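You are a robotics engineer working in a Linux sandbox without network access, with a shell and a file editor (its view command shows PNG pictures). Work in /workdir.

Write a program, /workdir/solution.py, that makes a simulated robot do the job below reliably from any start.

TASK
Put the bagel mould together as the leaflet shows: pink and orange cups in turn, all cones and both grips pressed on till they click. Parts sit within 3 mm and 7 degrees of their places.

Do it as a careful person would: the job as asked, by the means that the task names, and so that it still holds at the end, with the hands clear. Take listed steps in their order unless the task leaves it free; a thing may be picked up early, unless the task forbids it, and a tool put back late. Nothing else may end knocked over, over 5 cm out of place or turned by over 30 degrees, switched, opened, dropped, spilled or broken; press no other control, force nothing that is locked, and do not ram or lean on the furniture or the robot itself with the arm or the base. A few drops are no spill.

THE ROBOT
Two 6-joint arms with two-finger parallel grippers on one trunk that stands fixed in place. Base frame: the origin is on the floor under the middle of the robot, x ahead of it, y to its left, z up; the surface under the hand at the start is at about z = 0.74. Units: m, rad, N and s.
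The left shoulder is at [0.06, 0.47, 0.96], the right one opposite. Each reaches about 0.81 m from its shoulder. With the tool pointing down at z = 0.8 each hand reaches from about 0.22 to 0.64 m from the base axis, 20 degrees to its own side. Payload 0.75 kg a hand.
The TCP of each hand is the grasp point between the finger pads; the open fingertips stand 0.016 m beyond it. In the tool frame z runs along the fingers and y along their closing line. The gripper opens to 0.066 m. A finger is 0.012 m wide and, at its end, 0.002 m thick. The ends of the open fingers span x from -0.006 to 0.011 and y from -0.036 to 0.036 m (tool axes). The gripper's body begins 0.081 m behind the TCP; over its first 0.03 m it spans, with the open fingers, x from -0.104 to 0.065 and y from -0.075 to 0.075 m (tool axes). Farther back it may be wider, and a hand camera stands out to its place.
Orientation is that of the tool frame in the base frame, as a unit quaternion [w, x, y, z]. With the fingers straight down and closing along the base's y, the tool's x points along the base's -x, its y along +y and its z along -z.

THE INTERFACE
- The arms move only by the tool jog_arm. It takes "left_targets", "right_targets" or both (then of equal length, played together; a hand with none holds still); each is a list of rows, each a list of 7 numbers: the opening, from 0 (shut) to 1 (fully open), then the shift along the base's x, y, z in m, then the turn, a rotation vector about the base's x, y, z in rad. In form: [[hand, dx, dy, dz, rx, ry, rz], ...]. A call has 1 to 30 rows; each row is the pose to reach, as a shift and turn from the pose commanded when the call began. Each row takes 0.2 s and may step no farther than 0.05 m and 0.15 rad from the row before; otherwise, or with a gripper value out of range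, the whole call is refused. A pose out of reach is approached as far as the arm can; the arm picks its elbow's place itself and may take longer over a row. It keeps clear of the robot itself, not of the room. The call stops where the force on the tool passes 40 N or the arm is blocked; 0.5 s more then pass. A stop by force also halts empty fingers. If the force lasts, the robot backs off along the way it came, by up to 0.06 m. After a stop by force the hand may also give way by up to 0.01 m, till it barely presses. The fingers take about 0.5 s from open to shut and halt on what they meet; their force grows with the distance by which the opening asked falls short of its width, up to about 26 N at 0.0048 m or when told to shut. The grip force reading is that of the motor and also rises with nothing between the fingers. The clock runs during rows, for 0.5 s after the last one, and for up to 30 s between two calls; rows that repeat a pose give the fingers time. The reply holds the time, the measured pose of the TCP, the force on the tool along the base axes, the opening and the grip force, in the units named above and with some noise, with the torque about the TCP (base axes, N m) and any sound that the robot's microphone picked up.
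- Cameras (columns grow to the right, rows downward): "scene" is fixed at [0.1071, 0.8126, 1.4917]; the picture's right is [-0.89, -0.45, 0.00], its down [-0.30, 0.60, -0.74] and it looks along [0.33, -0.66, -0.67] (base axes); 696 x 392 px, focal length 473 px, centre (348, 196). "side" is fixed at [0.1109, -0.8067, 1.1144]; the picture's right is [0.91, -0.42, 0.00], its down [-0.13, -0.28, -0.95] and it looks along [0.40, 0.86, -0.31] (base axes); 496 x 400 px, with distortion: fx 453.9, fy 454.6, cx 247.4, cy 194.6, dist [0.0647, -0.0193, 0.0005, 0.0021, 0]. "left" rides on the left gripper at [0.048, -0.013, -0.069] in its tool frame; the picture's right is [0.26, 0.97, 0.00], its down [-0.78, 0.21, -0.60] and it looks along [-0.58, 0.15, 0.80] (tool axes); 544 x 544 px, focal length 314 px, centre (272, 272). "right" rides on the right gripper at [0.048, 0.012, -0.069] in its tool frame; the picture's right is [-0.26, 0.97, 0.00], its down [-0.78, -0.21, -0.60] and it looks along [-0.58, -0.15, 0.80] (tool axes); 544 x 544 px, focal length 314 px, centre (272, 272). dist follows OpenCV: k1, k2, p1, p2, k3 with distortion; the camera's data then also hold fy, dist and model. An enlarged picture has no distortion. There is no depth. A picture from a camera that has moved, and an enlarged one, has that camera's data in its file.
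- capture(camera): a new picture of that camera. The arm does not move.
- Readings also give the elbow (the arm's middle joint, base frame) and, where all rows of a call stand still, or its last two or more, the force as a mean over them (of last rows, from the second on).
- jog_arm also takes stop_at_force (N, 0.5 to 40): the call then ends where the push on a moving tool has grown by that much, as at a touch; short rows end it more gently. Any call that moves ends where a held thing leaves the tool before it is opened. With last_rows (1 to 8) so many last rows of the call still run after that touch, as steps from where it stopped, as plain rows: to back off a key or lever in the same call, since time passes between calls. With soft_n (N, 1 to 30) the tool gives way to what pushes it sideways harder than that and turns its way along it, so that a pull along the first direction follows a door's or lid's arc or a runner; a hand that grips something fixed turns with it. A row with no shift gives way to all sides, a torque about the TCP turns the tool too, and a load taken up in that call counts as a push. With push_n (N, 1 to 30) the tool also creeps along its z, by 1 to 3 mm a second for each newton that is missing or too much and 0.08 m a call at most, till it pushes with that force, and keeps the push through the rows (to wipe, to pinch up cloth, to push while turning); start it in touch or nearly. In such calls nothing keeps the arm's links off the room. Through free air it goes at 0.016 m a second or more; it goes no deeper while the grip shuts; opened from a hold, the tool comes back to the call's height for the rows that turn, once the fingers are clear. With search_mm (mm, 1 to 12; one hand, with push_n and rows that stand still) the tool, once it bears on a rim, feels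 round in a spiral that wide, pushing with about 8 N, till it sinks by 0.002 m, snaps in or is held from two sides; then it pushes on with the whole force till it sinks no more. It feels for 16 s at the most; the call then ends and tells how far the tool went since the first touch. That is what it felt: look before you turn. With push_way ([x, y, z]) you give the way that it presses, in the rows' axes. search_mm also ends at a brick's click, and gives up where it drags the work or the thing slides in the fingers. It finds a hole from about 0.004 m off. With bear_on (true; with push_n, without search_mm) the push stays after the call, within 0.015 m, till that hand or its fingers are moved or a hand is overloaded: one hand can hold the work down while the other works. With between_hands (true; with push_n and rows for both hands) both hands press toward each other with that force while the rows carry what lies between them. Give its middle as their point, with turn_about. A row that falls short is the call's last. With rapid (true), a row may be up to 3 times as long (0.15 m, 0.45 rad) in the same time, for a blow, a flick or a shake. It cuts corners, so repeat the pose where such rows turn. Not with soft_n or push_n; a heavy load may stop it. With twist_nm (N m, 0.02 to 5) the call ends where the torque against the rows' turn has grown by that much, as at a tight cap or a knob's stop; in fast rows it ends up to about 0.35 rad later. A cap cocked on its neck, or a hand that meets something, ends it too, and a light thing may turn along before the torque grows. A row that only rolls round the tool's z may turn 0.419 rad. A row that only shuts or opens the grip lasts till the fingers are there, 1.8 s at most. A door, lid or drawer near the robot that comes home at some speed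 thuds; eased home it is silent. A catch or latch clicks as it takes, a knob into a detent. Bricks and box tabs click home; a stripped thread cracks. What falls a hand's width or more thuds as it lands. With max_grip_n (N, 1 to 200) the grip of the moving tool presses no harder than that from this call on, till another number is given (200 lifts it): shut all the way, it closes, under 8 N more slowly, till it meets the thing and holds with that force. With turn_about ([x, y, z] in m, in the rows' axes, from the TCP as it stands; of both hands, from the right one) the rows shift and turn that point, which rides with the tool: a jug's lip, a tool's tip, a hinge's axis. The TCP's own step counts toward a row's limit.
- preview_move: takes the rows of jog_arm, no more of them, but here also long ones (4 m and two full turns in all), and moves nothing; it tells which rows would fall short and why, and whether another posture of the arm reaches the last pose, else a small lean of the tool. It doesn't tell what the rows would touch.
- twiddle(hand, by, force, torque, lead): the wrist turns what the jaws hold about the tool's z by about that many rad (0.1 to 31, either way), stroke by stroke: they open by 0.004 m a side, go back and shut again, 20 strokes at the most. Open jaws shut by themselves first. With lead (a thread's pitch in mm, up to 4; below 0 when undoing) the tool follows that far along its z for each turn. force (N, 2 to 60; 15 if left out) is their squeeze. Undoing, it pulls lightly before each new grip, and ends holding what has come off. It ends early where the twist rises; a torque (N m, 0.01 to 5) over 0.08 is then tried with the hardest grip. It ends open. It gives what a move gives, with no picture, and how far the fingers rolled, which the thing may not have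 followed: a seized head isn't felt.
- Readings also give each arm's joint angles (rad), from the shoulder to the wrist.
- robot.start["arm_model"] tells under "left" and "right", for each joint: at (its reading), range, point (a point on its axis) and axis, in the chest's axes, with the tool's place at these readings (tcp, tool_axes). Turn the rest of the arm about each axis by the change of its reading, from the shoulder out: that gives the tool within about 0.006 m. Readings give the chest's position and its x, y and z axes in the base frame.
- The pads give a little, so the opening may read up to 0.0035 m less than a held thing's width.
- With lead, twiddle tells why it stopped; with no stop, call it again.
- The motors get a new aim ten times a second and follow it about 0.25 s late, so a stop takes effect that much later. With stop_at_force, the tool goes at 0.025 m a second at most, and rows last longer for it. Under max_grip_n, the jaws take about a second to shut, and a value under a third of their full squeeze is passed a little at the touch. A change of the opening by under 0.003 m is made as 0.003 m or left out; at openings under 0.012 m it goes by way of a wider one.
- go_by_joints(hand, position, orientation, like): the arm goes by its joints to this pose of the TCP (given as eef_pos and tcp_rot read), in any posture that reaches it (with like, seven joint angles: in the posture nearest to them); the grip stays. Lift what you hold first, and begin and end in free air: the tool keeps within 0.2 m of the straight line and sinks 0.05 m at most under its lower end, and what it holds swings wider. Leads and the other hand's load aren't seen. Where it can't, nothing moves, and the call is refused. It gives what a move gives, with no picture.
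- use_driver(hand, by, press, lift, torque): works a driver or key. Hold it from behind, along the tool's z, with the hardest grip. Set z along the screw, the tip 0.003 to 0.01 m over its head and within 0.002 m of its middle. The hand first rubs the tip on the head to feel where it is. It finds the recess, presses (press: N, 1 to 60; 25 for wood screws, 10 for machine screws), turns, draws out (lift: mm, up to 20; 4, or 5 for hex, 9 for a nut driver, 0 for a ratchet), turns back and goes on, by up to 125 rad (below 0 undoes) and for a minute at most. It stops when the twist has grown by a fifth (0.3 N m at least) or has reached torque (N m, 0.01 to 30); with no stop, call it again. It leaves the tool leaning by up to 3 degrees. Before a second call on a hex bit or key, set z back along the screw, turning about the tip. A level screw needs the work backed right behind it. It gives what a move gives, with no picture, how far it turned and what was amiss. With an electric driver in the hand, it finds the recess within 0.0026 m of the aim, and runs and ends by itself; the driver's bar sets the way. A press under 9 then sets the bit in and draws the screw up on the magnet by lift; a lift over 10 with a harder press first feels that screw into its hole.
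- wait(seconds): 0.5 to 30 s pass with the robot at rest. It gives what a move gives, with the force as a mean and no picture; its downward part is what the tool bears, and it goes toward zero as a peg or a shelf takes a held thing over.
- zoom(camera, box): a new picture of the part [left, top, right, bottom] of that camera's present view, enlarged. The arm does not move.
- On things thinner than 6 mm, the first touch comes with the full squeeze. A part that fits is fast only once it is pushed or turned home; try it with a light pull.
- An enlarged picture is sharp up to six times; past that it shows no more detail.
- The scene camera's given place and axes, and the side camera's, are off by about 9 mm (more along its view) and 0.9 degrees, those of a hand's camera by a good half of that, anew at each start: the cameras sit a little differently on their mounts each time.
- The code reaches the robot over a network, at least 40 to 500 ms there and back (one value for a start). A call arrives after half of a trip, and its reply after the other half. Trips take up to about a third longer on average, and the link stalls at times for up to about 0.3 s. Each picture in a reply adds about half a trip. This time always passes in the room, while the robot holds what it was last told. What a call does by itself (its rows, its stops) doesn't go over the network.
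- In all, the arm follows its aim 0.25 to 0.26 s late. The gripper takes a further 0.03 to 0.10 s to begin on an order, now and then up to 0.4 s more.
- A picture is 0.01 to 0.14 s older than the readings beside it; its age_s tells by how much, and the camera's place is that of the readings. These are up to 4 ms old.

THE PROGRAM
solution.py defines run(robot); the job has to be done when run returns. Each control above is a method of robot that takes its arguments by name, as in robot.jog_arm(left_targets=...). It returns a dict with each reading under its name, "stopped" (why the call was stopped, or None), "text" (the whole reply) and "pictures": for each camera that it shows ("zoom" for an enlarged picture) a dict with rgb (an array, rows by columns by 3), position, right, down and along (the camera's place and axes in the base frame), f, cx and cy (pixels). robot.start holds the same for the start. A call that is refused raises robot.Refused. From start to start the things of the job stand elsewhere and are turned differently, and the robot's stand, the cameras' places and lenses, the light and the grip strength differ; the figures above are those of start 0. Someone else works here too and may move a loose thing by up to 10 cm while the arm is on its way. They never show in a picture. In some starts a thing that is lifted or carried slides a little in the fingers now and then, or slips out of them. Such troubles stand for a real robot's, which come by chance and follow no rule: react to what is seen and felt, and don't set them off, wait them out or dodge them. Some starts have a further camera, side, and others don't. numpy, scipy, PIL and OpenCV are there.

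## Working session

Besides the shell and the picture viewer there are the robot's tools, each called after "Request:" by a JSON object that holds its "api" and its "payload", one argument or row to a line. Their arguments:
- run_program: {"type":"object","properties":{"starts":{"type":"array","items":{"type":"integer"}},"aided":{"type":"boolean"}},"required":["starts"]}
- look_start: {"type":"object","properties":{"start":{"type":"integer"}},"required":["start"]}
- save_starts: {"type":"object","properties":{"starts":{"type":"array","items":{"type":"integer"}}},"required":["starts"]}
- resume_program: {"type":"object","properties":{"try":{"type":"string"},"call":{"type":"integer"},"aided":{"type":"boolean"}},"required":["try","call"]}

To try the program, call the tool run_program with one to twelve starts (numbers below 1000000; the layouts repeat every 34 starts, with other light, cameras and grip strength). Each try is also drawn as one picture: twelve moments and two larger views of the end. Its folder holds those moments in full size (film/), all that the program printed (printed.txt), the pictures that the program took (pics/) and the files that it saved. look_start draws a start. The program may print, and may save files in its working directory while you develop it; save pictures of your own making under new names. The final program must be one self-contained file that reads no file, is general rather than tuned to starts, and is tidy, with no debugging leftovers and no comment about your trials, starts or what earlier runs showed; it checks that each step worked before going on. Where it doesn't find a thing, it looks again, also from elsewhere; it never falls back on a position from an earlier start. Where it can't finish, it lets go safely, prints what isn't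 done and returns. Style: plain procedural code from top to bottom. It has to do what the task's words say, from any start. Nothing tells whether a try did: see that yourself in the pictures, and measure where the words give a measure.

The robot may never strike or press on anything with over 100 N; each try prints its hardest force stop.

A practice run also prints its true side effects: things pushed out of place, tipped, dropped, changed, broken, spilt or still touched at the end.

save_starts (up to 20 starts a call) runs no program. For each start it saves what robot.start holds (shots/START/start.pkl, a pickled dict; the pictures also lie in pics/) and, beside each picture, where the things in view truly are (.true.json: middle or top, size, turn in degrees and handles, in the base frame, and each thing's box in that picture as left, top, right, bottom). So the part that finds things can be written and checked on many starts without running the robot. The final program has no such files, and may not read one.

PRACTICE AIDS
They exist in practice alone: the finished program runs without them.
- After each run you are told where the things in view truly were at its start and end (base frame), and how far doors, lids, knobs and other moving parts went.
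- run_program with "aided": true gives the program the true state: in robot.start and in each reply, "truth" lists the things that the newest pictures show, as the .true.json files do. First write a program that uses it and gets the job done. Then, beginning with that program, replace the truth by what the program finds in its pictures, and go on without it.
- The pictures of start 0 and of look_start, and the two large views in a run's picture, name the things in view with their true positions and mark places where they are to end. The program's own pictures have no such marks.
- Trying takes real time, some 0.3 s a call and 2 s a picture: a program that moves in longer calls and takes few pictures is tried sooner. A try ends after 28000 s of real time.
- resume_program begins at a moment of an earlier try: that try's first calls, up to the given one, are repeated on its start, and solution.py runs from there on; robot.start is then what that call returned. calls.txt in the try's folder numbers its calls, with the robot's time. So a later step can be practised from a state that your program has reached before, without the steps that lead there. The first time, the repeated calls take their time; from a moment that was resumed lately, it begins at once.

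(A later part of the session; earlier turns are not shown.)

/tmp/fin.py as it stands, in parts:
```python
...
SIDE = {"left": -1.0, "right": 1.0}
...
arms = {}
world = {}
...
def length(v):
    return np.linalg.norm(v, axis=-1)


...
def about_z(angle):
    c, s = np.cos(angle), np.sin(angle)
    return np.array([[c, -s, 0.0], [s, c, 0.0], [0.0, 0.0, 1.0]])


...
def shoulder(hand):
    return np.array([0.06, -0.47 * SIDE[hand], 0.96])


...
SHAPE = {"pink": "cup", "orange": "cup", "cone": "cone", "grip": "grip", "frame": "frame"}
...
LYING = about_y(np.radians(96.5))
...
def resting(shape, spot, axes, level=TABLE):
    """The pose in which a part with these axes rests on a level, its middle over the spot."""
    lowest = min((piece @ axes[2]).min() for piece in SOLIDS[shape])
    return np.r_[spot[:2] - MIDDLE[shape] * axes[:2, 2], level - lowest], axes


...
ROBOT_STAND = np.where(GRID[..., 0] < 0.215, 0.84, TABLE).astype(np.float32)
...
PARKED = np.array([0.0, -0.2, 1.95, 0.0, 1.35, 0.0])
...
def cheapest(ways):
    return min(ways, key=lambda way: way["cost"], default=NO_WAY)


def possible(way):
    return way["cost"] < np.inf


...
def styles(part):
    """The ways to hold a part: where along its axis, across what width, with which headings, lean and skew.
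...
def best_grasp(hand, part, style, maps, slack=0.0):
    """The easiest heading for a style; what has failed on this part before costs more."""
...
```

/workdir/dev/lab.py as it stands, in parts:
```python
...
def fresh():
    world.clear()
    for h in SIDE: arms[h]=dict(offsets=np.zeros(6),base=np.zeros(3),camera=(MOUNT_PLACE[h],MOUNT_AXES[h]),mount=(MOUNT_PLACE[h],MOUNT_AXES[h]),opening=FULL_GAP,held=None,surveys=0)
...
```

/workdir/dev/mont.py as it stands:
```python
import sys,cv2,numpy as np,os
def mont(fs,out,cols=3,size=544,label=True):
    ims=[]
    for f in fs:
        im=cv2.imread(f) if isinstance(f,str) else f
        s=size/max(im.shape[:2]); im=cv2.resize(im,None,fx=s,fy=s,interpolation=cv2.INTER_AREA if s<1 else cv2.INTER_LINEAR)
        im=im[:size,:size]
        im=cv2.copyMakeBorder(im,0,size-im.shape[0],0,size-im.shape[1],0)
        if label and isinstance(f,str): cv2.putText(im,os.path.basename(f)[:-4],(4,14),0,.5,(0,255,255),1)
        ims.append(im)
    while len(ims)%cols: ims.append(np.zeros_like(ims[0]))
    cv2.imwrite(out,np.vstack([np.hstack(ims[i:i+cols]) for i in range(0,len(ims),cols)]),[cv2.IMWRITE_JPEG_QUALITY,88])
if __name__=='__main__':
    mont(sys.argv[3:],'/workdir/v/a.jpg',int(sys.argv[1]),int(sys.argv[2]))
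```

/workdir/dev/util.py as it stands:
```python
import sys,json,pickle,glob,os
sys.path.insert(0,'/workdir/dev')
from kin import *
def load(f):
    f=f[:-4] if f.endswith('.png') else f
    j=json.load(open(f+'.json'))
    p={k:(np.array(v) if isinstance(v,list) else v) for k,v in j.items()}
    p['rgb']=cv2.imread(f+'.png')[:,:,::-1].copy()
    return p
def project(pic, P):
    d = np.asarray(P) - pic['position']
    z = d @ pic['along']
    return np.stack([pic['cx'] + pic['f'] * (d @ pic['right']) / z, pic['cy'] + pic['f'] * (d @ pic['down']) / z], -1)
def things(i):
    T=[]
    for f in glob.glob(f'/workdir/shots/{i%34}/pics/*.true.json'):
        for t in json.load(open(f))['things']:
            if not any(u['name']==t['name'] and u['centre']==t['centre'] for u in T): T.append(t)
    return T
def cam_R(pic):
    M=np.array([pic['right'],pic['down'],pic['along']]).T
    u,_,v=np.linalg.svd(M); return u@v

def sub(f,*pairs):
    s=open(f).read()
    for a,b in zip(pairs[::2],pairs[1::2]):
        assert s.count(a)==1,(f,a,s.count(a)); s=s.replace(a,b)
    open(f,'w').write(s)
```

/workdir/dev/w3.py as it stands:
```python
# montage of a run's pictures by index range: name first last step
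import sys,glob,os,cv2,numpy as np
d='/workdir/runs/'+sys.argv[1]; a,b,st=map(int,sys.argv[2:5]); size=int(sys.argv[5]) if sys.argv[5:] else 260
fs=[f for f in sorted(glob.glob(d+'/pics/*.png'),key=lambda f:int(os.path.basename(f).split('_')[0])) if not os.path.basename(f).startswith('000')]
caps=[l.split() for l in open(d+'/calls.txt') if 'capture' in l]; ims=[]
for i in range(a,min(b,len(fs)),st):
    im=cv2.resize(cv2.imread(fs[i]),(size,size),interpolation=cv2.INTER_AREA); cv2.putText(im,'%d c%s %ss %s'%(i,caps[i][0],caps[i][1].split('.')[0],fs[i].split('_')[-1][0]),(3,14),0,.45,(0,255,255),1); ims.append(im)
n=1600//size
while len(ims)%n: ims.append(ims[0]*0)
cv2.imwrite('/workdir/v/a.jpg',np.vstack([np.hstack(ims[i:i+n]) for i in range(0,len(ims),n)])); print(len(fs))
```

Request:
{"api": "run_program", "payload": {
  "starts": [152,153,154,155,156,157,158,159,160,161,162,163]
}}

```text
start 152: the program ran to its end; ended at 1277 s after 698 calls; force stops 0; side effects: none; picture: runs/027_start152/film.png
truly, at the start (base frame, m): mould frame middle [0.504, 0.065, 0.753], turned 93.0 degrees; pink ring cup middle [0.338, 0.164, 0.754], turned -91.0 degrees; orange ring cup middle [0.727, 0.39, 0.754], turned 89.0 degrees; pink ring cup middle [0.473, 0.425, 0.754], turned 80.0 degrees; orange ring cup middle [0.4, 0.296, 0.754], turned 34.0 degrees; pink ring cup middle [0.522, 0.283, 0.754], turned -7.0 degrees; orange ring cup middle [0.286, 0.375, 0.754], turned 3.0 degrees; centre cone middle [0.347, 0.028, 0.748], turned 108.0 degrees; centre cone middle [0.51, -0.159, 0.748], turned -5.0 degrees; centre cone middle [0.503, -0.35, 0.748], turned 59.0 degrees; centre cone middle [0.629, -0.352, 0.748], turned -96.0 degrees; centre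 cone middle [0.276, -0.097, 0.748], turned -130.0 degrees; centre cone middle [0.582, -0.212, 0.748], turned -104.0 degrees; end grip middle [0.385, -0.357, 0.748], turned 56.0 degrees; end grip middle [0.346, -0.054, 0.748], turned 127.0 degrees
truly, at the end (base frame, m): mould frame middle [0.5, 0.062, 0.753], turned 92.0 degrees; pink ring cup middle [0.454, 0.145, 0.757], turned -74.0 degrees; orange ring cup middle [0.786, 0.387, 0.754], turned 87.0 degrees; pink ring cup middle [0.542, 0.064, 0.757], turned -32.0 degrees; orange ring cup middle [0.545, -0.02, 0.757], turned 127.0 degrees; pink ring cup middle [0.461, -0.025, 0.757], turned -15.0 degrees; orange ring cup middle [0.538, 0.148, 0.757], turned -87.0 degrees; centre cone middle [0.542, 0.064, 0.765], turned -43.0 degrees; centre cone middle [0.51, -0.159, 0.748], turned -5.0 degrees; centre cone middle [0.538, 0.148, 0.765], turned -91.0 degrees; centre cone middle [0.461, -0.025, 0.765], turned 96.0 degrees; centre cone middle [0.454, 0.145, 0.765], turned -50.0 degrees; centre cone middle [0.545, -0.02, 0.765], turned 101.0 degrees; end grip middle [0.505, -0.086, 0.765], turned -88.0 degrees; end grip middle [0.494, 0.21, 0.765], turned -88.0 degrees
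A cup slipped out of the fingers and has to be found again.
Not done: these seats are empty: orange, cone.

start 153: the program ran to its end; ended at 1031 s after 729 calls; force stops 0; side effects: none; picture: runs/027_start153/film.png
truly, at the start (base frame, m): mould frame middle [0.506, -0.078, 0.753], turned -90.0 degrees; pink ring cup middle [0.286, 0.049, 0.754], turned -180.0 degrees; orange ring cup middle [0.562, 0.17, 0.754], turned -73.0 degrees; pink ring cup middle [0.309, 0.269, 0.754], turned -96.0 degrees; orange ring cup middle [0.45, 0.177, 0.754], turned 30.0 degrees; pink ring cup middle [0.606, 0.368, 0.754], turned 41.0 degrees; orange ring cup middle [0.342, 0.387, 0.754], turned -142.0 degrees; centre cone middle [0.393, -0.465, 0.748], turned -162.0 degrees; centre cone middle [0.682, -0.327, 0.748], turned -5.0 degrees; centre cone middle [0.335, -0.39, 0.748], turned -55.0 degrees; centre cone middle [0.335, -0.455, 0.748], turned -77.0 degrees; centre cone middle [0.369, -0.266, 0.748], turned -100.0 degrees; centre cone middle [0.667, -0.221, 0.748], turned 82.0 degrees; end grip middle [0.298, -0.154, 0.748], turned -89.0 degrees; end grip middle [0.458, -0.314, 0.748], turned -99.0 degrees
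truly, at the end (base frame, m): mould frame middle [0.502, -0.083, 0.753], turned -89.0 degrees; pink ring cup middle [0.544, -0.083, 0.757], turned 147.0 degrees; orange ring cup middle [0.546, -0.166, 0.757], turned -169.0 degrees; pink ring cup middle [0.459, 0.001, 0.757], turned -37.0 degrees; orange ring cup middle [0.461, -0.083, 0.757], turned -50.0 degrees; pink ring cup middle [0.461, -0.168, 0.757], turned -34.0 degrees; orange ring cup middle [0.543, 0.001, 0.757], turned 115.0 degrees; centre cone middle [0.459, 0.001, 0.765], turned -19.0 degrees; centre cone middle [0.461, -0.083, 0.765], turned 127.0 degrees; centre cone middle [0.546, -0.166, 0.765], turned 142.0 degrees; centre cone middle [0.544, -0.083, 0.765], turned 68.0 degrees; centre cone middle [0.543, 0.001, 0.765], turned 74.0 degrees; centre cone middle [0.461, -0.168, 0.765], turned 159.0 degrees; end grip middle [0.505, -0.231, 0.765], turned -88.0 degrees; end grip middle [0.5, 0.065, 0.765], turned 92.0 degrees
The mould is complete.

start 154: the program ran to its end; ended at 823 s after 554 calls; force stops 0; side effects: none; picture: runs/027_start154/film.png
truly, at the start (base frame, m): mould frame middle [0.501, -0.012, 0.753], turned 118.0 degrees; pink ring cup middle [0.414, 0.242, 0.754], turned -93.0 degrees; orange ring cup middle [0.467, 0.412, 0.754], turned -87.0 degrees; pink ring cup middle [0.705, 0.26, 0.754], turned -4.0 degrees; orange ring cup middle [0.521, 0.239, 0.754], turned 78.0 degrees; pink ring cup middle [0.681, 0.364, 0.754], turned -76.0 degrees; orange ring cup middle [0.375, 0.347, 0.754], turned -125.0 degrees; centre cone middle [0.705, -0.16, 0.748], turned -139.0 degrees; centre cone middle [0.354, -0.509, 0.748], turned -54.0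 degrees; centre cone middle [0.348, -0.298, 0.748], turned 59.0 degrees; centre cone middle [0.578, -0.42, 0.748], turned -140.0 degrees; centre cone middle [0.328, -0.24, 0.748], turned -60.0 degrees; centre cone middle [0.481, -0.247, 0.748], turned 160.0 degrees; end grip middle [0.441, -0.31, 0.748], turned -125.0 degrees; end grip middle [0.447, -0.393, 0.748], turned -35.0 degrees
truly, at the end (base frame, m): mould frame middle [0.503, -0.012, 0.753], turned 118.0 degrees; pink ring cup middle [0.541, 0.008, 0.757], turned -152.0 degrees; orange ring cup middle [0.466, -0.032, 0.757], turned 170.0 degrees; pink ring cup middle [0.427, 0.042, 0.757], turned -1.0 degrees; orange ring cup middle [0.58, -0.065, 0.757], turned -105.0 degrees; pink ring cup middle [0.506, -0.106, 0.757], turned -150.0 degrees; orange ring cup middle [0.499, 0.082, 0.757], turned 145.0 degrees; centre cone middle [0.58, -0.065, 0.765], turned 63.0 degrees; centre cone middle [0.427, 0.042, 0.765], turned 108.0 degrees; centre cone middle [0.499, 0.082, 0.765], turned -40.0 degrees; centre cone middle [0.466, -0.032, 0.765], turned 151.0 degrees; centre cone middle [0.506, -0.106, 0.765], turned 132.0 degrees; centre cone middle [0.541, 0.008, 0.765], turned -15.0 degrees; end grip middle [0.433, 0.119, 0.765], turned 117.0 degrees; end grip middle [0.573, -0.142, 0.765], turned 118.0 degrees
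The mould is complete.

start 155: the program ran to its end; ended at 1012 s after 660 calls; force stops 0; side effects: none; picture: runs/027_start155/film.png
truly, at the start (base frame, m): mould frame middle [0.495, -0.07, 0.753], turned -90.0 degrees; pink ring cup middle [0.326, 0.092, 0.754], turned 124.0 degrees; orange ring cup middle [0.57, 0.17, 0.754], turned -71.0 degrees; pink ring cup middle [0.458, 0.157, 0.754], turned -93.0 degrees; orange ring cup middle [0.582, 0.386, 0.754], turned -85.0 degrees; pink ring cup middle [0.659, 0.227, 0.754], turned 0.0 degrees; orange ring cup middle [0.442, 0.259, 0.754], turned -129.0 degrees; centre cone middle [0.307, -0.218, 0.748], turned 37.0 degrees; centre cone middle [0.509, -0.279, 0.748], turned -177.0 degrees; centre cone middle [0.639, -0.234, 0.748], turned 4.0 degrees; centre cone middle [0.628, -0.326, 0.748], turned -165.0 degrees; centre cone middle [0.292, -0.115, 0.748], turned 162.0 degrees; centre cone middle [0.284, -0.28, 0.748], turned 81.0 degrees; end grip middle [0.425, -0.477, 0.748], turned -118.0 degrees; end grip middle [0.341, -0.345, 0.748], turned -139.0 degrees
truly, at the end (base frame, m): mould frame middle [0.495, -0.072, 0.753], turned -90.0 degrees; pink ring cup middle [0.537, -0.071, 0.757], turned 103.0 degrees; orange ring cup middle [0.537, -0.155, 0.757], turned 104.0 degrees; pink ring cup middle [0.452, 0.012, 0.757], turned -18.0 degrees; orange ring cup middle [0.452, -0.071, 0.757], turned 169.0 degrees; pink ring cup middle [0.453, -0.156, 0.757], turned -60.0 degrees; orange ring cup middle [0.536, 0.012, 0.757], turned 144.0 degrees; centre cone middle [0.537, -0.071, 0.765], turned 100.0 degrees; centre cone middle [0.536, 0.012, 0.765], turned 8.0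 degrees; centre cone middle [0.452, -0.071, 0.765], turned -77.0 degrees; centre cone middle [0.453, -0.156, 0.765], turned -64.0 degrees; centre cone middle [0.452, 0.012, 0.765], turned 102.0 degrees; centre cone middle [0.537, -0.155, 0.765], turned -27.0 degrees; end grip middle [0.495, -0.22, 0.765], turned -90.0 degrees; end grip middle [0.494, 0.076, 0.765], turned 89.0 degrees
The mould is complete.

start 156: the program ran to its end; ended at 845 s after 557 calls; force stops 0; side effects: none; picture: runs/027_start156/film.png
truly, at the start (base frame, m): mould frame middle [0.463, -0.067, 0.753], turned 89.0 degrees; pink ring cup middle [0.494, 0.152, 0.754], turned -121.0 degrees; orange ring cup middle [0.342, 0.153, 0.754], turned 5.0 degrees; pink ring cup middle [0.685, 0.356, 0.754], turned 90.0 degrees; orange ring cup middle [0.412, 0.298, 0.754], turned -30.0 degrees; pink ring cup middle [0.386, 0.412, 0.754], turned 157.0 degrees; orange ring cup middle [0.54, 0.257, 0.754], turned -79.0 degrees; centre cone middle [0.263, -0.023, 0.748], turned 49.0 degrees; centre cone middle [0.507, -0.311, 0.748], turned -106.0 degrees; centre cone middle [0.452, -0.37, 0.748], turned 53.0 degrees; centre cone middle [0.357, -0.472, 0.748], turned 111.0 degrees; centre cone middle [0.445, -0.286, 0.748], turned -44.0 degrees; centre cone middle [0.301, -0.35, 0.748], turned 63.0 degrees; end grip middle [0.34, -0.299, 0.748], turned -87.0 degrees; end grip middle [0.3, -0.226, 0.748], turned 12.0 degrees
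truly, at the end (base frame, m): mould frame middle [0.462, -0.067, 0.753], turned 89.0 degrees; pink ring cup middle [0.421, 0.019, 0.757], turned -141.0 degrees; orange ring cup middle [0.503, -0.15, 0.757], turned 14.0 degrees; pink ring cup middle [0.418, -0.15, 0.757], turned 86.0 degrees; orange ring cup middle [0.42, -0.067, 0.757], turned -138.0 degrees; pink ring cup middle [0.504, -0.067, 0.757], turned -125.0 degrees; orange ring cup middle [0.504, 0.017, 0.757], turned -137.0 degrees; centre cone middle [0.504, 0.017, 0.765], turned -88.0 degrees; centre cone middle [0.503, -0.15, 0.765], turned 141.0 degrees; centre cone middle [0.42, -0.067, 0.765], turned -44.0 degrees; centre cone middle [0.418, -0.15, 0.765], turned -76.0 degrees; centre cone middle [0.504, -0.067, 0.765], turned 174.0 degrees; centre cone middle [0.421, 0.019, 0.765], turned -2.0 degrees; end grip middle [0.46, -0.215, 0.765], turned -90.0 degrees; end grip middle [0.464, 0.081, 0.765], turned 89.0 degrees
The mould is complete.

start 157: the program ran to its end; ended at 1390 s after 668 calls; force stops 0; side effects: none; picture: runs/027_start157/film.png
truly, at the start (base frame, m): mould frame middle [0.54, 0.01, 0.753], turned -88.0 degrees; pink ring cup middle [0.382, 0.008, 0.754], turned 6.0 degrees; orange ring cup middle [0.39, 0.181, 0.754], turned 105.0 degrees; pink ring cup middle [0.343, 0.464, 0.754], turned -79.0 degrees; orange ring cup middle [0.615, 0.231, 0.754], turned 92.0 degrees; pink ring cup middle [0.571, 0.367, 0.754], turned -163.0 degrees; orange ring cup middle [0.444, 0.359, 0.754], turned -25.0 degrees; centre cone middle [0.604, -0.282, 0.748], turned 147.0 degrees; centre cone middle [0.702, -0.18, 0.748], turned -134.0 degrees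; centre cone middle [0.485, -0.192, 0.748], turned 152.0 degrees; centre cone middle [0.553, -0.197, 0.748], turned -164.0 degrees; centre cone middle [0.391, -0.136, 0.748], turned -162.0 degrees; centre cone middle [0.506, -0.255, 0.748], turned -3.0 degrees; end grip middle [0.37, -0.183, 0.748], turned 81.0 degrees; end grip middle [0.529, -0.333, 0.748], turned -162.0 degrees
truly, at the end (base frame, m): mould frame middle [0.542, 0.006, 0.753], turned -89.0 degrees; pink ring cup middle [0.501, -0.079, 0.757], turned -17.0 degrees; orange ring cup middle [0.5, 0.005, 0.757], turned 47.0 degrees; pink ring cup middle [0.584, 0.007, 0.757], turned -4.0 degrees; orange ring cup middle [0.587, -0.077, 0.757], turned -2.0 degrees; pink ring cup middle [0.497, 0.089, 0.757], turned 120.0 degrees; orange ring cup middle [0.582, 0.09, 0.757], turned -135.0 degrees; centre cone middle [0.501, -0.079, 0.765], turned -48.0 degrees; centre cone middle [0.584, 0.007, 0.765], turned -151.0 degrees; centre cone middle [0.587, -0.077, 0.765], turned -8.0 degrees; centre cone middle [0.582, 0.09, 0.765], turned -53.0 degrees; centre cone middle [0.5, 0.005, 0.765], turned -98.0 degrees; centre cone middle [0.497, 0.089, 0.765], turned 163.0 degrees; end grip middle [0.546, -0.142, 0.765], turned -90.0 degrees; end grip middle [0.539, 0.154, 0.765], turned -89.0 degrees
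The mould is complete.

start 158: the program ran to its end; ended at 1228 s after 802 calls; force stops 0; side effects: none; picture: runs/027_start158/film.png
truly, at the start (base frame, m): mould frame middle [0.531, 0.011, 0.753], turned 83.0 degrees; pink ring cup middle [0.297, 0.163, 0.754], turned 174.0 degrees; orange ring cup middle [0.454, 0.414, 0.754], turned 152.0 degrees; pink ring cup middle [0.494, 0.254, 0.754], turned 102.0 degrees; orange ring cup middle [0.324, 0.067, 0.754], turned -58.0 degrees; pink ring cup middle [0.606, 0.332, 0.754], turned -11.0 degrees; orange ring cup middle [0.315, 0.273, 0.754], turned -114.0 degrees; centre cone middle [0.355, -0.068, 0.748], turned -176.0 degrees; centre cone middle [0.286, -0.485, 0.748], turned -115.0 degrees; centre cone middle [0.387, -0.242, 0.748], turned -50.0 degrees; centre cone middle [0.386, -0.018, 0.748], turned 103.0 degrees; centre cone middle [0.518, -0.343, 0.748], turned 37.0 degrees; centre cone middle [0.654, -0.296, 0.748], turned -93.0 degrees; end grip middle [0.462, -0.231, 0.748], turned 84.0 degrees; end grip middle [0.394, -0.303, 0.748], turned 109.0 degrees
truly, at the end (base frame, m): mould frame middle [0.53, 0.012, 0.753], turned 84.0 degrees; pink ring cup middle [0.572, 0.007, 0.757], turned -115.0 degrees; orange ring cup middle [0.488, 0.016, 0.757], turned 179.0 degrees; pink ring cup middle [0.48, -0.068, 0.757], turned 111.0 degrees; orange ring cup middle [0.58, 0.091, 0.757], turned -11.0 degrees; pink ring cup middle [0.497, 0.099, 0.757], turned -42.0 degrees; orange ring cup middle [0.564, -0.075, 0.757], turned 140.0 degrees; centre cone middle [0.488, 0.016, 0.765], turned 65.0 degrees; centre cone middle [0.48, -0.068, 0.765], turned -28.0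 degrees; centre cone middle [0.572, 0.007, 0.765], turned -60.0 degrees; centre cone middle [0.58, 0.091, 0.765], turned -36.0 degrees; centre cone middle [0.497, 0.099, 0.765], turned 157.0 degrees; centre cone middle [0.564, -0.075, 0.765], turned 57.0 degrees; end grip middle [0.515, -0.136, 0.765], turned 84.0 degrees; end grip middle [0.545, 0.159, 0.765], turned -95.0 degrees
The mould is complete.

start 159: the program ran to its end; ended at 1100 s after 673 calls; force stops 0; side effects: none; picture: runs/027_start159/film.png
truly, at the start (base frame, m): mould frame middle [0.555, 0.044, 0.753], turned 90.0 degrees; pink ring cup middle [0.318, 0.393, 0.754], turned 57.0 degrees; orange ring cup middle [0.442, 0.616, 0.754], turned -158.0 degrees; pink ring cup middle [0.433, 0.382, 0.754], turned 146.0 degrees; orange ring cup middle [0.662, 0.567, 0.754], turned 95.0 degrees; pink ring cup middle [0.582, 0.373, 0.754], turned 68.0 degrees; orange ring cup middle [0.391, 0.257, 0.754], turned -59.0 degrees; centre cone middle [0.349, 0.141, 0.748], turned -28.0 degrees; centre cone middle [0.411, -0.252, 0.748], turned 104.0 degrees; centre cone middle [0.41, -0.055, 0.748], turned 26.0 degrees; centre cone middle [0.355, -0.021, 0.748], turned 73.0 degrees; centre cone middle [0.656, -0.29, 0.748], turned 20.0 degrees; centre cone middle [0.537, -0.161, 0.748], turned 88.0 degrees; end grip middle [0.365, 0.08, 0.748], turned -123.0 degrees; end grip middle [0.324, -0.235, 0.748], turned -135.0 degrees
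truly, at the end (base frame, m): mould frame middle [0.556, 0.044, 0.753], turned 90.0 degrees; pink ring cup middle [0.513, -0.039, 0.757], turned -89.0 degrees; orange ring cup middle [0.513, 0.044, 0.757], turned 68.0 degrees; pink ring cup middle [0.599, 0.044, 0.757], turned 12.0 degrees; orange ring cup middle [0.598, 0.128, 0.757], turned 37.0 degrees; pink ring cup middle [0.513, 0.128, 0.757], turned 53.0 degrees; orange ring cup middle [0.598, -0.039, 0.757], turned 108.0 degrees; centre cone middle [0.598, 0.128, 0.765], turned -78.0 degrees; centre cone middle [0.598, -0.039, 0.765], turned -4.0 degrees; centre cone middle [0.513, 0.128, 0.765], turned 16.0 degrees; centre cone middle [0.599, 0.044, 0.765], turned -77.0 degrees; centre cone middle [0.513, -0.039, 0.765], turned 2.0 degrees; centre cone middle [0.513, 0.044, 0.765], turned 4.0 degrees; end grip middle [0.556, 0.192, 0.765], turned 91.0 degrees; end grip middle [0.555, -0.104, 0.765], turned 91.0 degrees; pumpkin seed jar middle [0.455, -0.83, 0.778], turned -80.0 degrees
The mould is complete.

start 160: the program ran to its end; ended at 1227 s after 683 calls; force stops 0; side effects: none; picture: runs/027_start160/film.png
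truly, at the start (base frame, m): mould frame middle [0.507, -0.018, 0.753], turned -86.0 degrees; pink ring cup middle [0.478, 0.43, 0.754], turned 116.0 degrees; orange ring cup middle [0.312, 0.186, 0.754], turned 106.0 degrees; pink ring cup middle [0.443, 0.283, 0.754], turned 22.0 degrees; orange ring cup middle [0.353, 0.423, 0.754], turned 56.0 degrees; pink ring cup middle [0.56, 0.241, 0.754], turned -145.0 degrees; orange ring cup middle [0.326, 0.086, 0.754], turned -150.0 degrees; centre cone middle [0.405, -0.414, 0.748], turned 112.0 degrees; centre cone middle [0.387, -0.352, 0.748], turned -158.0 degrees; centre cone middle [0.362, -0.187, 0.748], turned -39.0 degrees; centre cone middle [0.643, -0.059, 0.748], turned -72.0 degrees; centre cone middle [0.476, -0.335, 0.748], turned -63.0 degrees; centre cone middle [0.419, -0.257, 0.748], turned -119.0 degrees; end grip middle [0.427, -0.518, 0.748], turned 41.0 degrees; end grip middle [0.527, -0.254, 0.748], turned 89.0 degrees
truly, at the end (base frame, m): mould frame middle [0.506, -0.02, 0.753], turned -87.0 degrees; pink ring cup middle [0.46, 0.061, 0.757], turned 53.0 degrees; orange ring cup middle [0.464, -0.023, 0.757], turned 160.0 degrees; pink ring cup middle [0.547, -0.018, 0.757], turned 62.0 degrees; orange ring cup middle [0.544, 0.067, 0.757], turned 119.0 degrees; pink ring cup middle [0.469, -0.107, 0.757], turned -115.0 degrees; orange ring cup middle [0.552, -0.101, 0.757], turned 167.0 degrees; centre cone middle [0.469, -0.107, 0.765], turned -26.0 degrees; centre cone middle [0.46, 0.061, 0.765], turned 29.0 degrees; centre cone middle [0.547, -0.018, 0.765], turned 64.0 degrees; centre cone middle [0.464, -0.023, 0.765], turned -4.0 degrees; centre cone middle [0.544, 0.067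, 0.765], turned 174.0 degrees; centre cone middle [0.552, -0.101, 0.765], turned -6.0 degrees; end grip middle [0.515, -0.168, 0.765], turned 94.0 degrees; end grip middle [0.498, 0.128, 0.765], turned 93.0 degrees
The mould is complete.

start 161: the program ran to its end; ended at 872 s after 571 calls; force stops 0; side effects: none; picture: runs/027_start161/film.png
truly, at the start (base frame, m): mould frame middle [0.513, -0.122, 0.753], turned -88.0 degrees; pink ring cup middle [0.52, 0.098, 0.754], turned 22.0 degrees; orange ring cup middle [0.342, 0.065, 0.754], turned 0.0 degrees; pink ring cup middle [0.525, 0.364, 0.754], turned 72.0 degrees; orange ring cup middle [0.412, 0.159, 0.754], turned -98.0 degrees; pink ring cup middle [0.626, 0.142, 0.754], turned -116.0 degrees; orange ring cup middle [0.328, 0.16, 0.754], turned 180.0 degrees; centre cone middle [0.663, -0.203, 0.748], turned -168.0 degrees; centre cone middle [0.544, -0.518, 0.748], turned 68.0 degrees; centre cone middle [0.673, -0.294, 0.748], turned 11.0 degrees; centre cone middle [0.346, -0.529, 0.748], turned 99.0 degrees; centre cone middle [0.422, -0.347, 0.748], turned -46.0 degrees; centre cone middle [0.362, -0.344, 0.748], turned -84.0 degrees; end grip middle [0.417, -0.419, 0.748], turned -67.0 degrees; end grip middle [0.669, -0.362, 0.748], turned 159.0 degrees
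truly, at the end (base frame, m): mould frame middle [0.509, -0.126, 0.753], turned -88.0 degrees; pink ring cup middle [0.471, -0.211, 0.757], turned 26.0 degrees; orange ring cup middle [0.554, -0.208, 0.757], turned -33.0 degrees; pink ring cup middle [0.465, -0.044, 0.757], turned -51.0 degrees; orange ring cup middle [0.467, -0.128, 0.757], turned -90.0 degrees; pink ring cup middle [0.55, -0.124, 0.757], turned -150.0 degrees; orange ring cup middle [0.548, -0.04, 0.757], turned 161.0 degrees; centre cone middle [0.554, -0.208, 0.765], turned -39.0 degrees; centre cone middle [0.471, -0.211, 0.765], turned -60.0 degrees; centre cone middle [0.465, -0.044, 0.765], turned 81.0 degrees; centre cone middle [0.467, -0.128, 0.765], turned -29.0 degrees; centre cone middle [0.55, -0.124, 0.765], turned 149.0 degrees; centre cone middle [0.548, -0.04, 0.765], turned 72.0 degrees; end grip middle [0.515, -0.274, 0.765], turned -88.0 degrees; end grip middle [0.503, 0.022, 0.765], turned 92.0 degrees
The mould is complete.

start 162: the program ran to its end; ended at 1205 s after 652 calls; force stops 0; side effects: none; picture: runs/027_start162/film.png
truly, at the start (base frame, m): mould frame middle [0.53, -0.116, 0.753], turned 94.0 degrees; pink ring cup middle [0.347, -0.025, 0.754], turned 141.0 degrees; orange ring cup middle [0.317, 0.178, 0.754], turned 148.0 degrees; pink ring cup middle [0.678, 0.298, 0.754], turned 23.0 degrees; orange ring cup middle [0.603, 0.196, 0.754], turned -42.0 degrees; pink ring cup middle [0.427, 0.115, 0.754], turned 86.0 degrees; orange ring cup middle [0.483, 0.261, 0.754], turned 67.0 degrees; centre cone middle [0.366, -0.185, 0.748], turned -77.0 degrees; centre cone middle [0.424, -0.595, 0.748], turned -35.0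 degrees; centre cone middle [0.385, -0.538, 0.748], turned -177.0 degrees; centre cone middle [0.461, -0.379, 0.748], turned -1.0 degrees; centre cone middle [0.672, -0.418, 0.748], turned 16.0 degrees; centre cone middle [0.683, -0.217, 0.748], turned -24.0 degrees; end grip middle [0.535, -0.382, 0.748], turned 145.0 degrees; end grip middle [0.473, -0.452, 0.748], turned 64.0 degrees
truly, at the end (base frame, m): mould frame middle [0.531, -0.115, 0.753], turned 94.0 degrees; pink ring cup middle [0.574, -0.112, 0.757], turned 172.0 degrees; orange ring cup middle [0.581, -0.196, 0.757], turned 147.0 degrees; pink ring cup middle [0.774, 0.291, 0.754], turned 24.0 degrees; orange ring cup middle [0.49, -0.118, 0.757], turned -111.0 degrees; pink ring cup middle [0.496, -0.202, 0.757], turned 18.0 degrees; orange ring cup middle [0.566, -0.028, 0.757], turned -32.0 degrees; centre cone middle [0.581, -0.196, 0.765], turned 119.0 degrees; centre cone middle [0.496, -0.202, 0.765], turned 166.0 degrees; centre cone middle [0.49, -0.118, 0.765], turned 80.0 degrees; centre cone middle [0.574, -0.112, 0.765], turned 115.0 degrees; centre cone middle [0.672, -0.418, 0.748], turned 16.0 degrees; centre cone middle [0.566, -0.028, 0.765], turned -1.0 degrees; end grip middle [0.543, -0.263, 0.765], turned -86.0 degrees; end grip middle [0.52, 0.033, 0.765], turned 94.0 degrees
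Not done: these seats are empty: pink, cone.

start 163: the program ran to its end; ended at 1097 s after 722 calls; force stops 0; side effects: none; picture: runs/027_start163/film.png
truly, at the start (base frame, m): mould frame middle [0.521, -0.057, 0.753], turned -92.0 degrees; pink ring cup middle [0.334, 0.052, 0.754], turned 77.0 degrees; orange ring cup middle [0.553, 0.399, 0.754], turned 163.0 degrees; pink ring cup middle [0.483, 0.285, 0.754], turned -103.0 degrees; orange ring cup middle [0.558, 0.167, 0.754], turned -112.0 degrees; pink ring cup middle [0.405, 0.418, 0.754], turned 137.0 degrees; orange ring cup middle [0.347, 0.2, 0.754], turned -24.0 degrees; centre cone middle [0.272, -0.249, 0.748], turned 76.0 degrees; centre cone middle [0.372, -0.484, 0.748], turned 160.0 degrees; centre cone middle [0.491, -0.31, 0.748], turned -90.0 degrees; centre cone middle [0.335, -0.196, 0.748], turned -132.0 degrees; centre cone middle [0.381, -0.018, 0.748], turned 22.0 degrees; centre cone middle [0.356, -0.256, 0.748], turned 153.0 degrees; end grip middle [0.372, -0.411, 0.748], turned -128.0 degrees; end grip middle [0.455, -0.426, 0.748], turned 153.0 degrees
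truly, at the end (base frame, m): mould frame middle [0.521, -0.056, 0.753], turned -92.0 degrees; pink ring cup middle [0.563, -0.058, 0.757], turned 56.0 degrees; orange ring cup middle [0.48, -0.054, 0.757], turned 53.0 degrees; pink ring cup middle [0.477, -0.138, 0.757], turned 172.0 degrees; orange ring cup middle [0.56, -0.142, 0.757], turned 122.0 degrees; pink ring cup middle [0.482, 0.03, 0.757], turned -3.0 degrees; orange ring cup middle [0.567, 0.026, 0.757], turned 48.0 degrees; centre cone middle [0.56, -0.142, 0.765], turned -91.0 degrees; centre cone middle [0.48, -0.054, 0.765], turned 126.0 degrees; centre cone middle [0.567, 0.026, 0.765], turned 150.0 degrees; centre cone middle [0.477, -0.138, 0.765], turned 145.0 degrees; centre cone middle [0.482, 0.03, 0.765], turned -179.0 degrees; centre cone middle [0.563, -0.058, 0.765], turned -137.0 degrees; end grip middle [0.527, 0.092, 0.765], turned 88.0 degrees; end grip middle [0.516, -0.204, 0.765], turned -92.0 degrees
The mould is complete.
```

```bash
cd /workdir/dev; for s in 152 162; do grep -c capture /workdir/runs/027_start$s/calls.txt; done; python3 w3.py 027_start162 16 76 1 160
```

```text
137
137
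137
```

View /workdir/v/a.jpg

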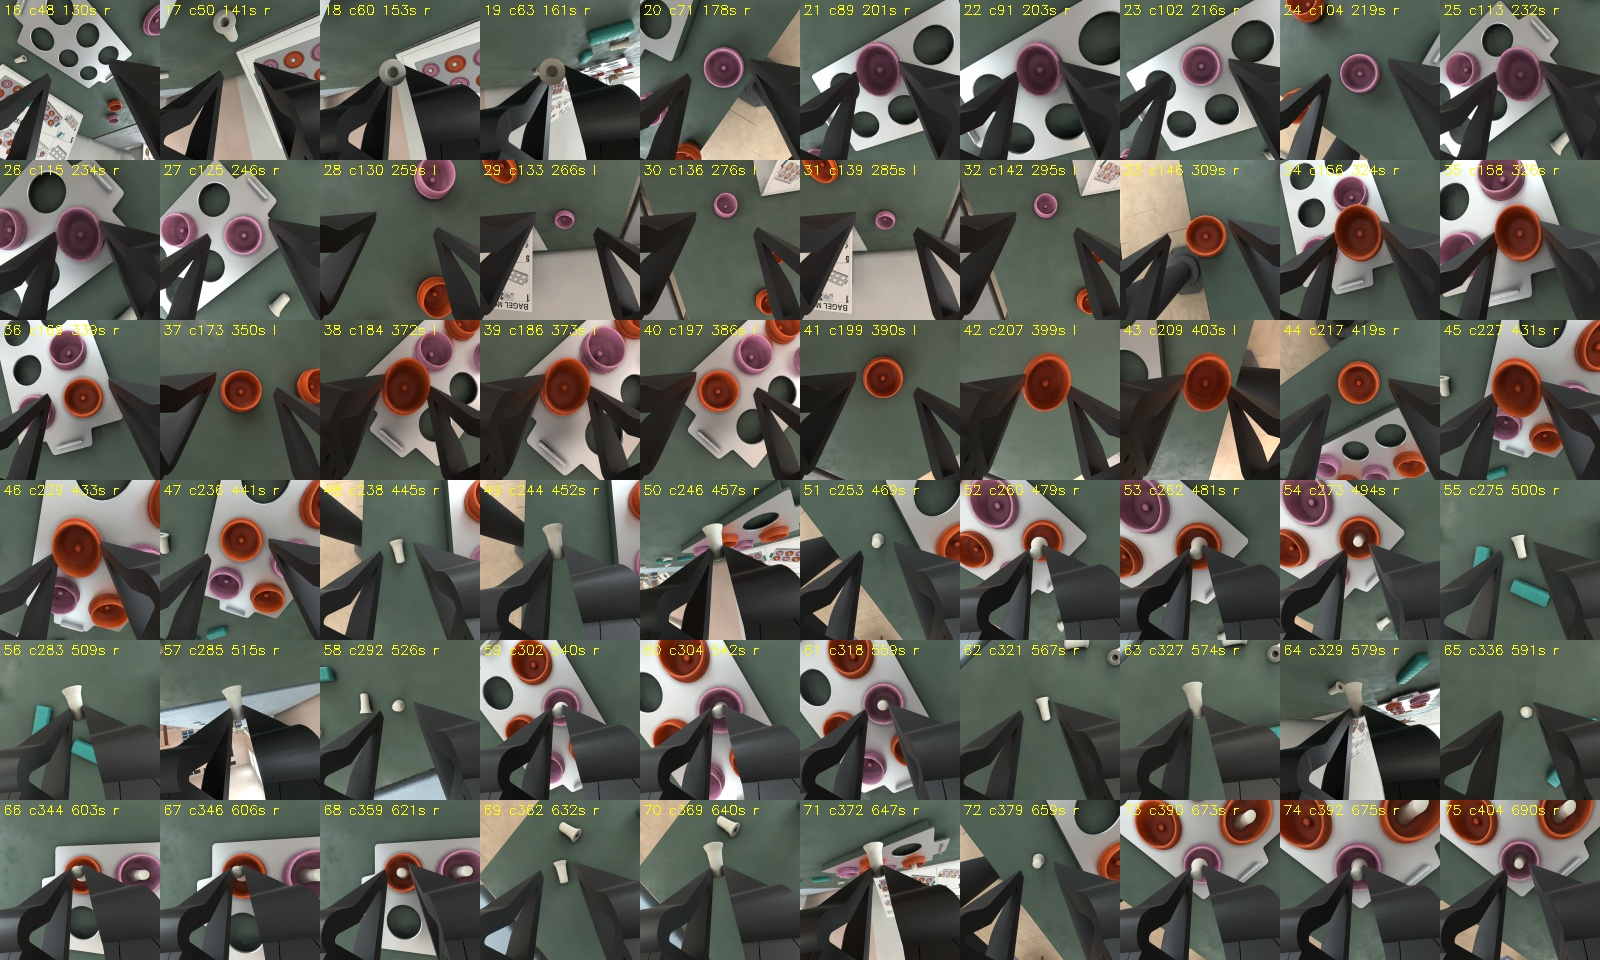

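View /workdir/runs/027_start152/film.png

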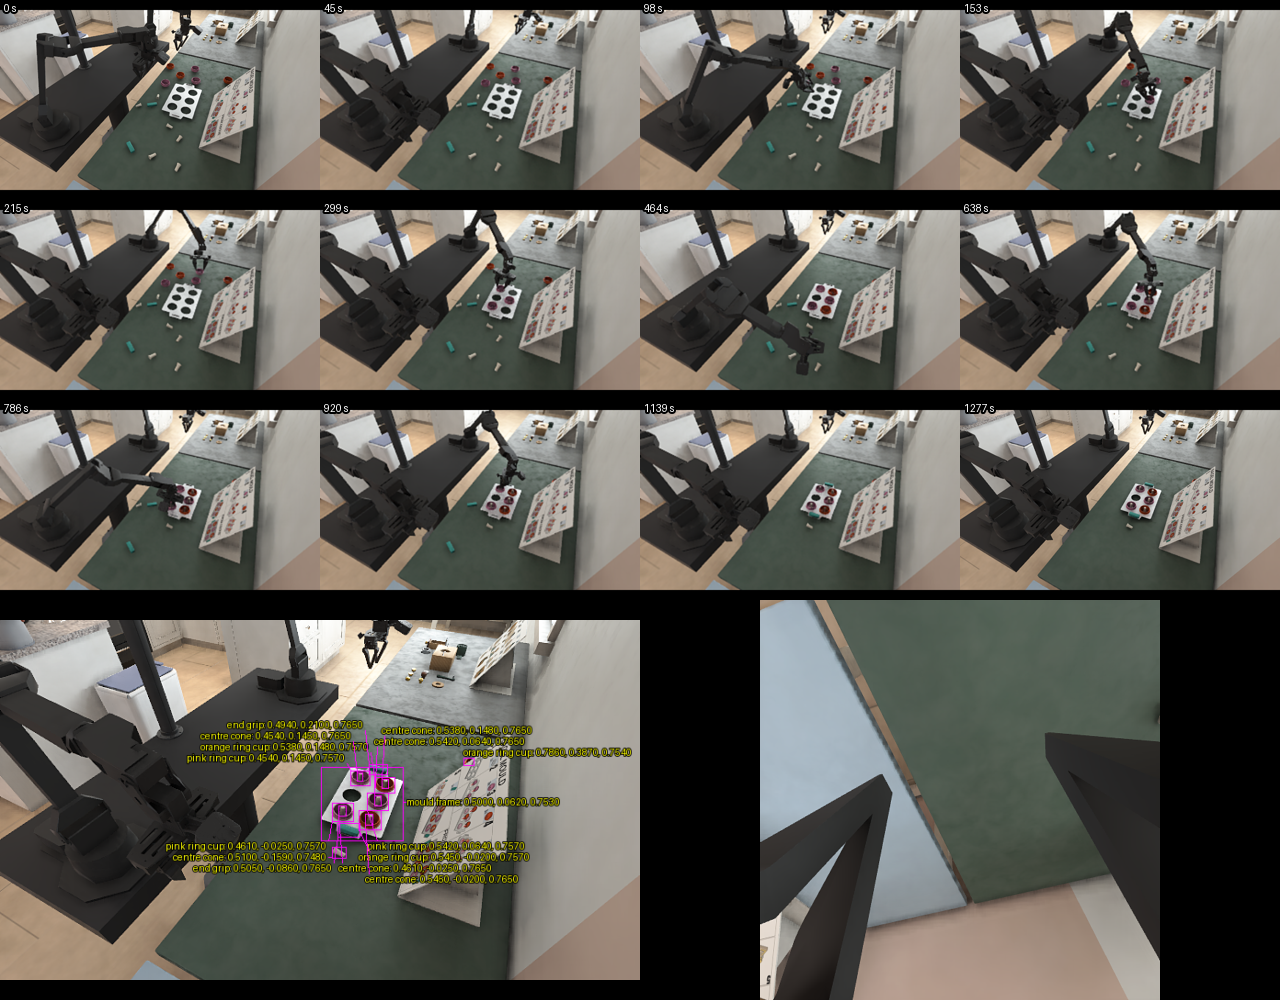

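```bash
cd /workdir/dev; python3 w3.py 027_start152 16 56 1 160; cat > u8.py <<'EOF'
exec(open('/workdir/dev/lab.py').read())
st=pickle.load(open('/workdir/shots/0/start.pkl','rb')); m=st['arm_model']['left']
print([ (j['range']) for j in (m['joints'] if 'joints' in m else m) if isinstance(j,dict)] if not isinstance(m,dict) or 'joints' in m else m)
fresh(); world.update(room=ROBOT_STAND); maps=[ROBOT_STAND]*2
for h in SIDE: arms[h]['q']=PARKED
def reach_of(kind,axes,st):
    best=0
    for r in np.arange(.66,.8,.004):
        p={'kind':kind,'pose':resting(SHAPE[kind],shoulder('left')+[r,0,0],axes)}
        w=cheapest(best_grasp('left',p,s,maps) for s in st(p))
        if possible(w): best=r,w['style']['name'],round(w['cost'],1),round(w['heading'],2)
    return best
print('cup now',reach_of('pink',np.eye(3),styles))
for lean in (-.55,-.72,-.8,-.87,-.95,-1.0,-1.1):
    print(lean,reach_of('pink',np.eye(3),lambda p:[dict(styles(p)[0],lean=lean,name=lean)]))
for yaw in range(0,181,30):
    print(yaw,'cone',reach_of('cone',about_z(np.radians(yaw))@LYING,styles),'grip',reach_of('grip',about_z(np.radians(yaw)),styles))
print('cone up',reach_of('cone',np.eye(3),styles))
D={}
for i in range(34):
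    for t in things(i):
        if t['name'] in('pink ring cup','orange ring cup','centre cone','end grip'): D.setdefault(t['name'][-4:],[]).append(min(length(np.array(t['centre'][:2])-shoulder(h)[:2]) for h in SIDE))
for k,v in D.items(): print(k,len(v),np.percentile(v,[50,75,90,97,100]).round(3))
EOF
python3 u8.py
```

```text
137
{'at': [1.04074, 0.13666, 0.0, 1.30551, -0.00087, 1.71042, 1.03969], 'range': [[-3.05433, 3.05433], [-1.81514, 1.22173], [0.0, 0.0], [0.03491, 3.10669], [-3.05433, 3.05433], [-1.8326, 2.19911], [-3.05433, 3.05433]], 'point': [[0.06, 0.47, -0.048], [0.06, 0.47, 0.0], [0.06, 0.47, 0.0], [0.1105, 0.3838, 0.2891], [0.2108, 0.2127, 0.3147], [0.2609, 0.1271, 0.3276], [0.2604, 0.1282, 0.2228]], 'axis': [[0.0, 0.0, -1.0], [0.8628, 0.5056, 0.0], [0.0, 0.0, 0.0], [0.8628, 0.5056, 0.0], [-0.5014, 0.8557, -0.1283], [0.8627, 0.5057, 0.0009], [0.0048, -0.01, 0.9999]], 'slides': [False, False, False, False, False, False, False], 'tcp': [0.26, 0.1291, 0.1278], 'tool_axes': [[-1.0, 0.0002, 0.004], [0.0002, 1.0, 0.01], [-0.004, 0.01, -0.9999]]}
cup now (np.float64(0.7200000000000001), (0.058, 0.72, 0.0), np.float64(1.6), np.float64(0.26))
-0.55 (np.float64(0.7000000000000001), -0.55, np.float64(1.7), np.float64(3.14))
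-0.72 (np.float64(0.7240000000000001), -0.72, np.float64(1.5), np.float64(3.14))
-0.8 (np.float64(0.7320000000000001), -0.8, np.float64(1.6), np.float64(3.14))
-0.87 (np.float64(0.7400000000000001), -0.87, np.float64(2.0), np.float64(3.14))
-0.95 (np.float64(0.7360000000000001), -0.95, np.float64(1.6), np.float64(2.88))
-1.0 (np.float64(0.7400000000000001), -1.0, np.float64(1.8), np.float64(2.88))
-1.1 (np.float64(0.7400000000000001), -1.1, np.float64(1.9), np.float64(2.88))
0 cone (np.float64(0.7200000000000001), (0.0135, -0.85, 0.0), np.float64(3.0), np.float64(3.14)) grip (np.float64(0.7280000000000001), (0.02, -0.8, 0.0), np.float64(3.7), np.float64(3.14))
30 cone (np.float64(0.7240000000000001), (0.0135, -0.85, -0.44), np.float64(6.6), np.float64(3.67)) grip (np.float64(0.7280000000000001), (0.02, -0.8, -0.44), np.float64(7.2), np.float64(3.67))
60 cone (np.float64(0.7240000000000001), (0.0135, -0.78, -0.9), np.float64(9.8), np.float64(4.19)) grip (np.float64(0.7040000000000001), (0.06, -0.8, 0.0), np.float64(8.3), np.float64(2.62))
90 cone (np.float64(0.7320000000000001), (0.035, -0.85, 0.0), np.float64(5.1), np.float64(3.14)) grip (np.float64(0.7280000000000001), (0.06, -0.8, 0.0), np.float64(8.7), np.float64(3.14))
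120 cone (np.float64(0.7280000000000001), (0.0135, -0.78, 1.1), np.float64(11.5), np.float64(2.09)) grip (np.float64(0.7040000000000001), (0.06, -0.8, 0.0), np.float64(8.3), np.float64(3.67))
150 cone (np.float64(0.7400000000000001), (0.0135, -0.85, 0.44), np.float64(6.6), np.float64(2.62)) grip (np.float64(0.7280000000000001), (0.02, -0.8, 0.44), np.float64(7.2), np.float64(2.62))
180 cone (np.float64(0.7400000000000001), (0.0135, -0.85, 0.0), np.float64(3.0), np.float64(3.14)) grip (np.float64(0.7280000000000001), (0.02, -0.8, 0.0), np.float64(3.7), np.float64(3.14))
cone up (np.float64(0.7120000000000001), (0.0135, 0.62, 0.0), np.float64(2.1), np.float64(0.26))
 cup 204 [0.459 0.544 0.607 0.655 0.678]
cone 204 [0.469 0.545 0.62  0.682 0.716]
grip 68 [0.44  0.518 0.581 0.67  0.694]
```

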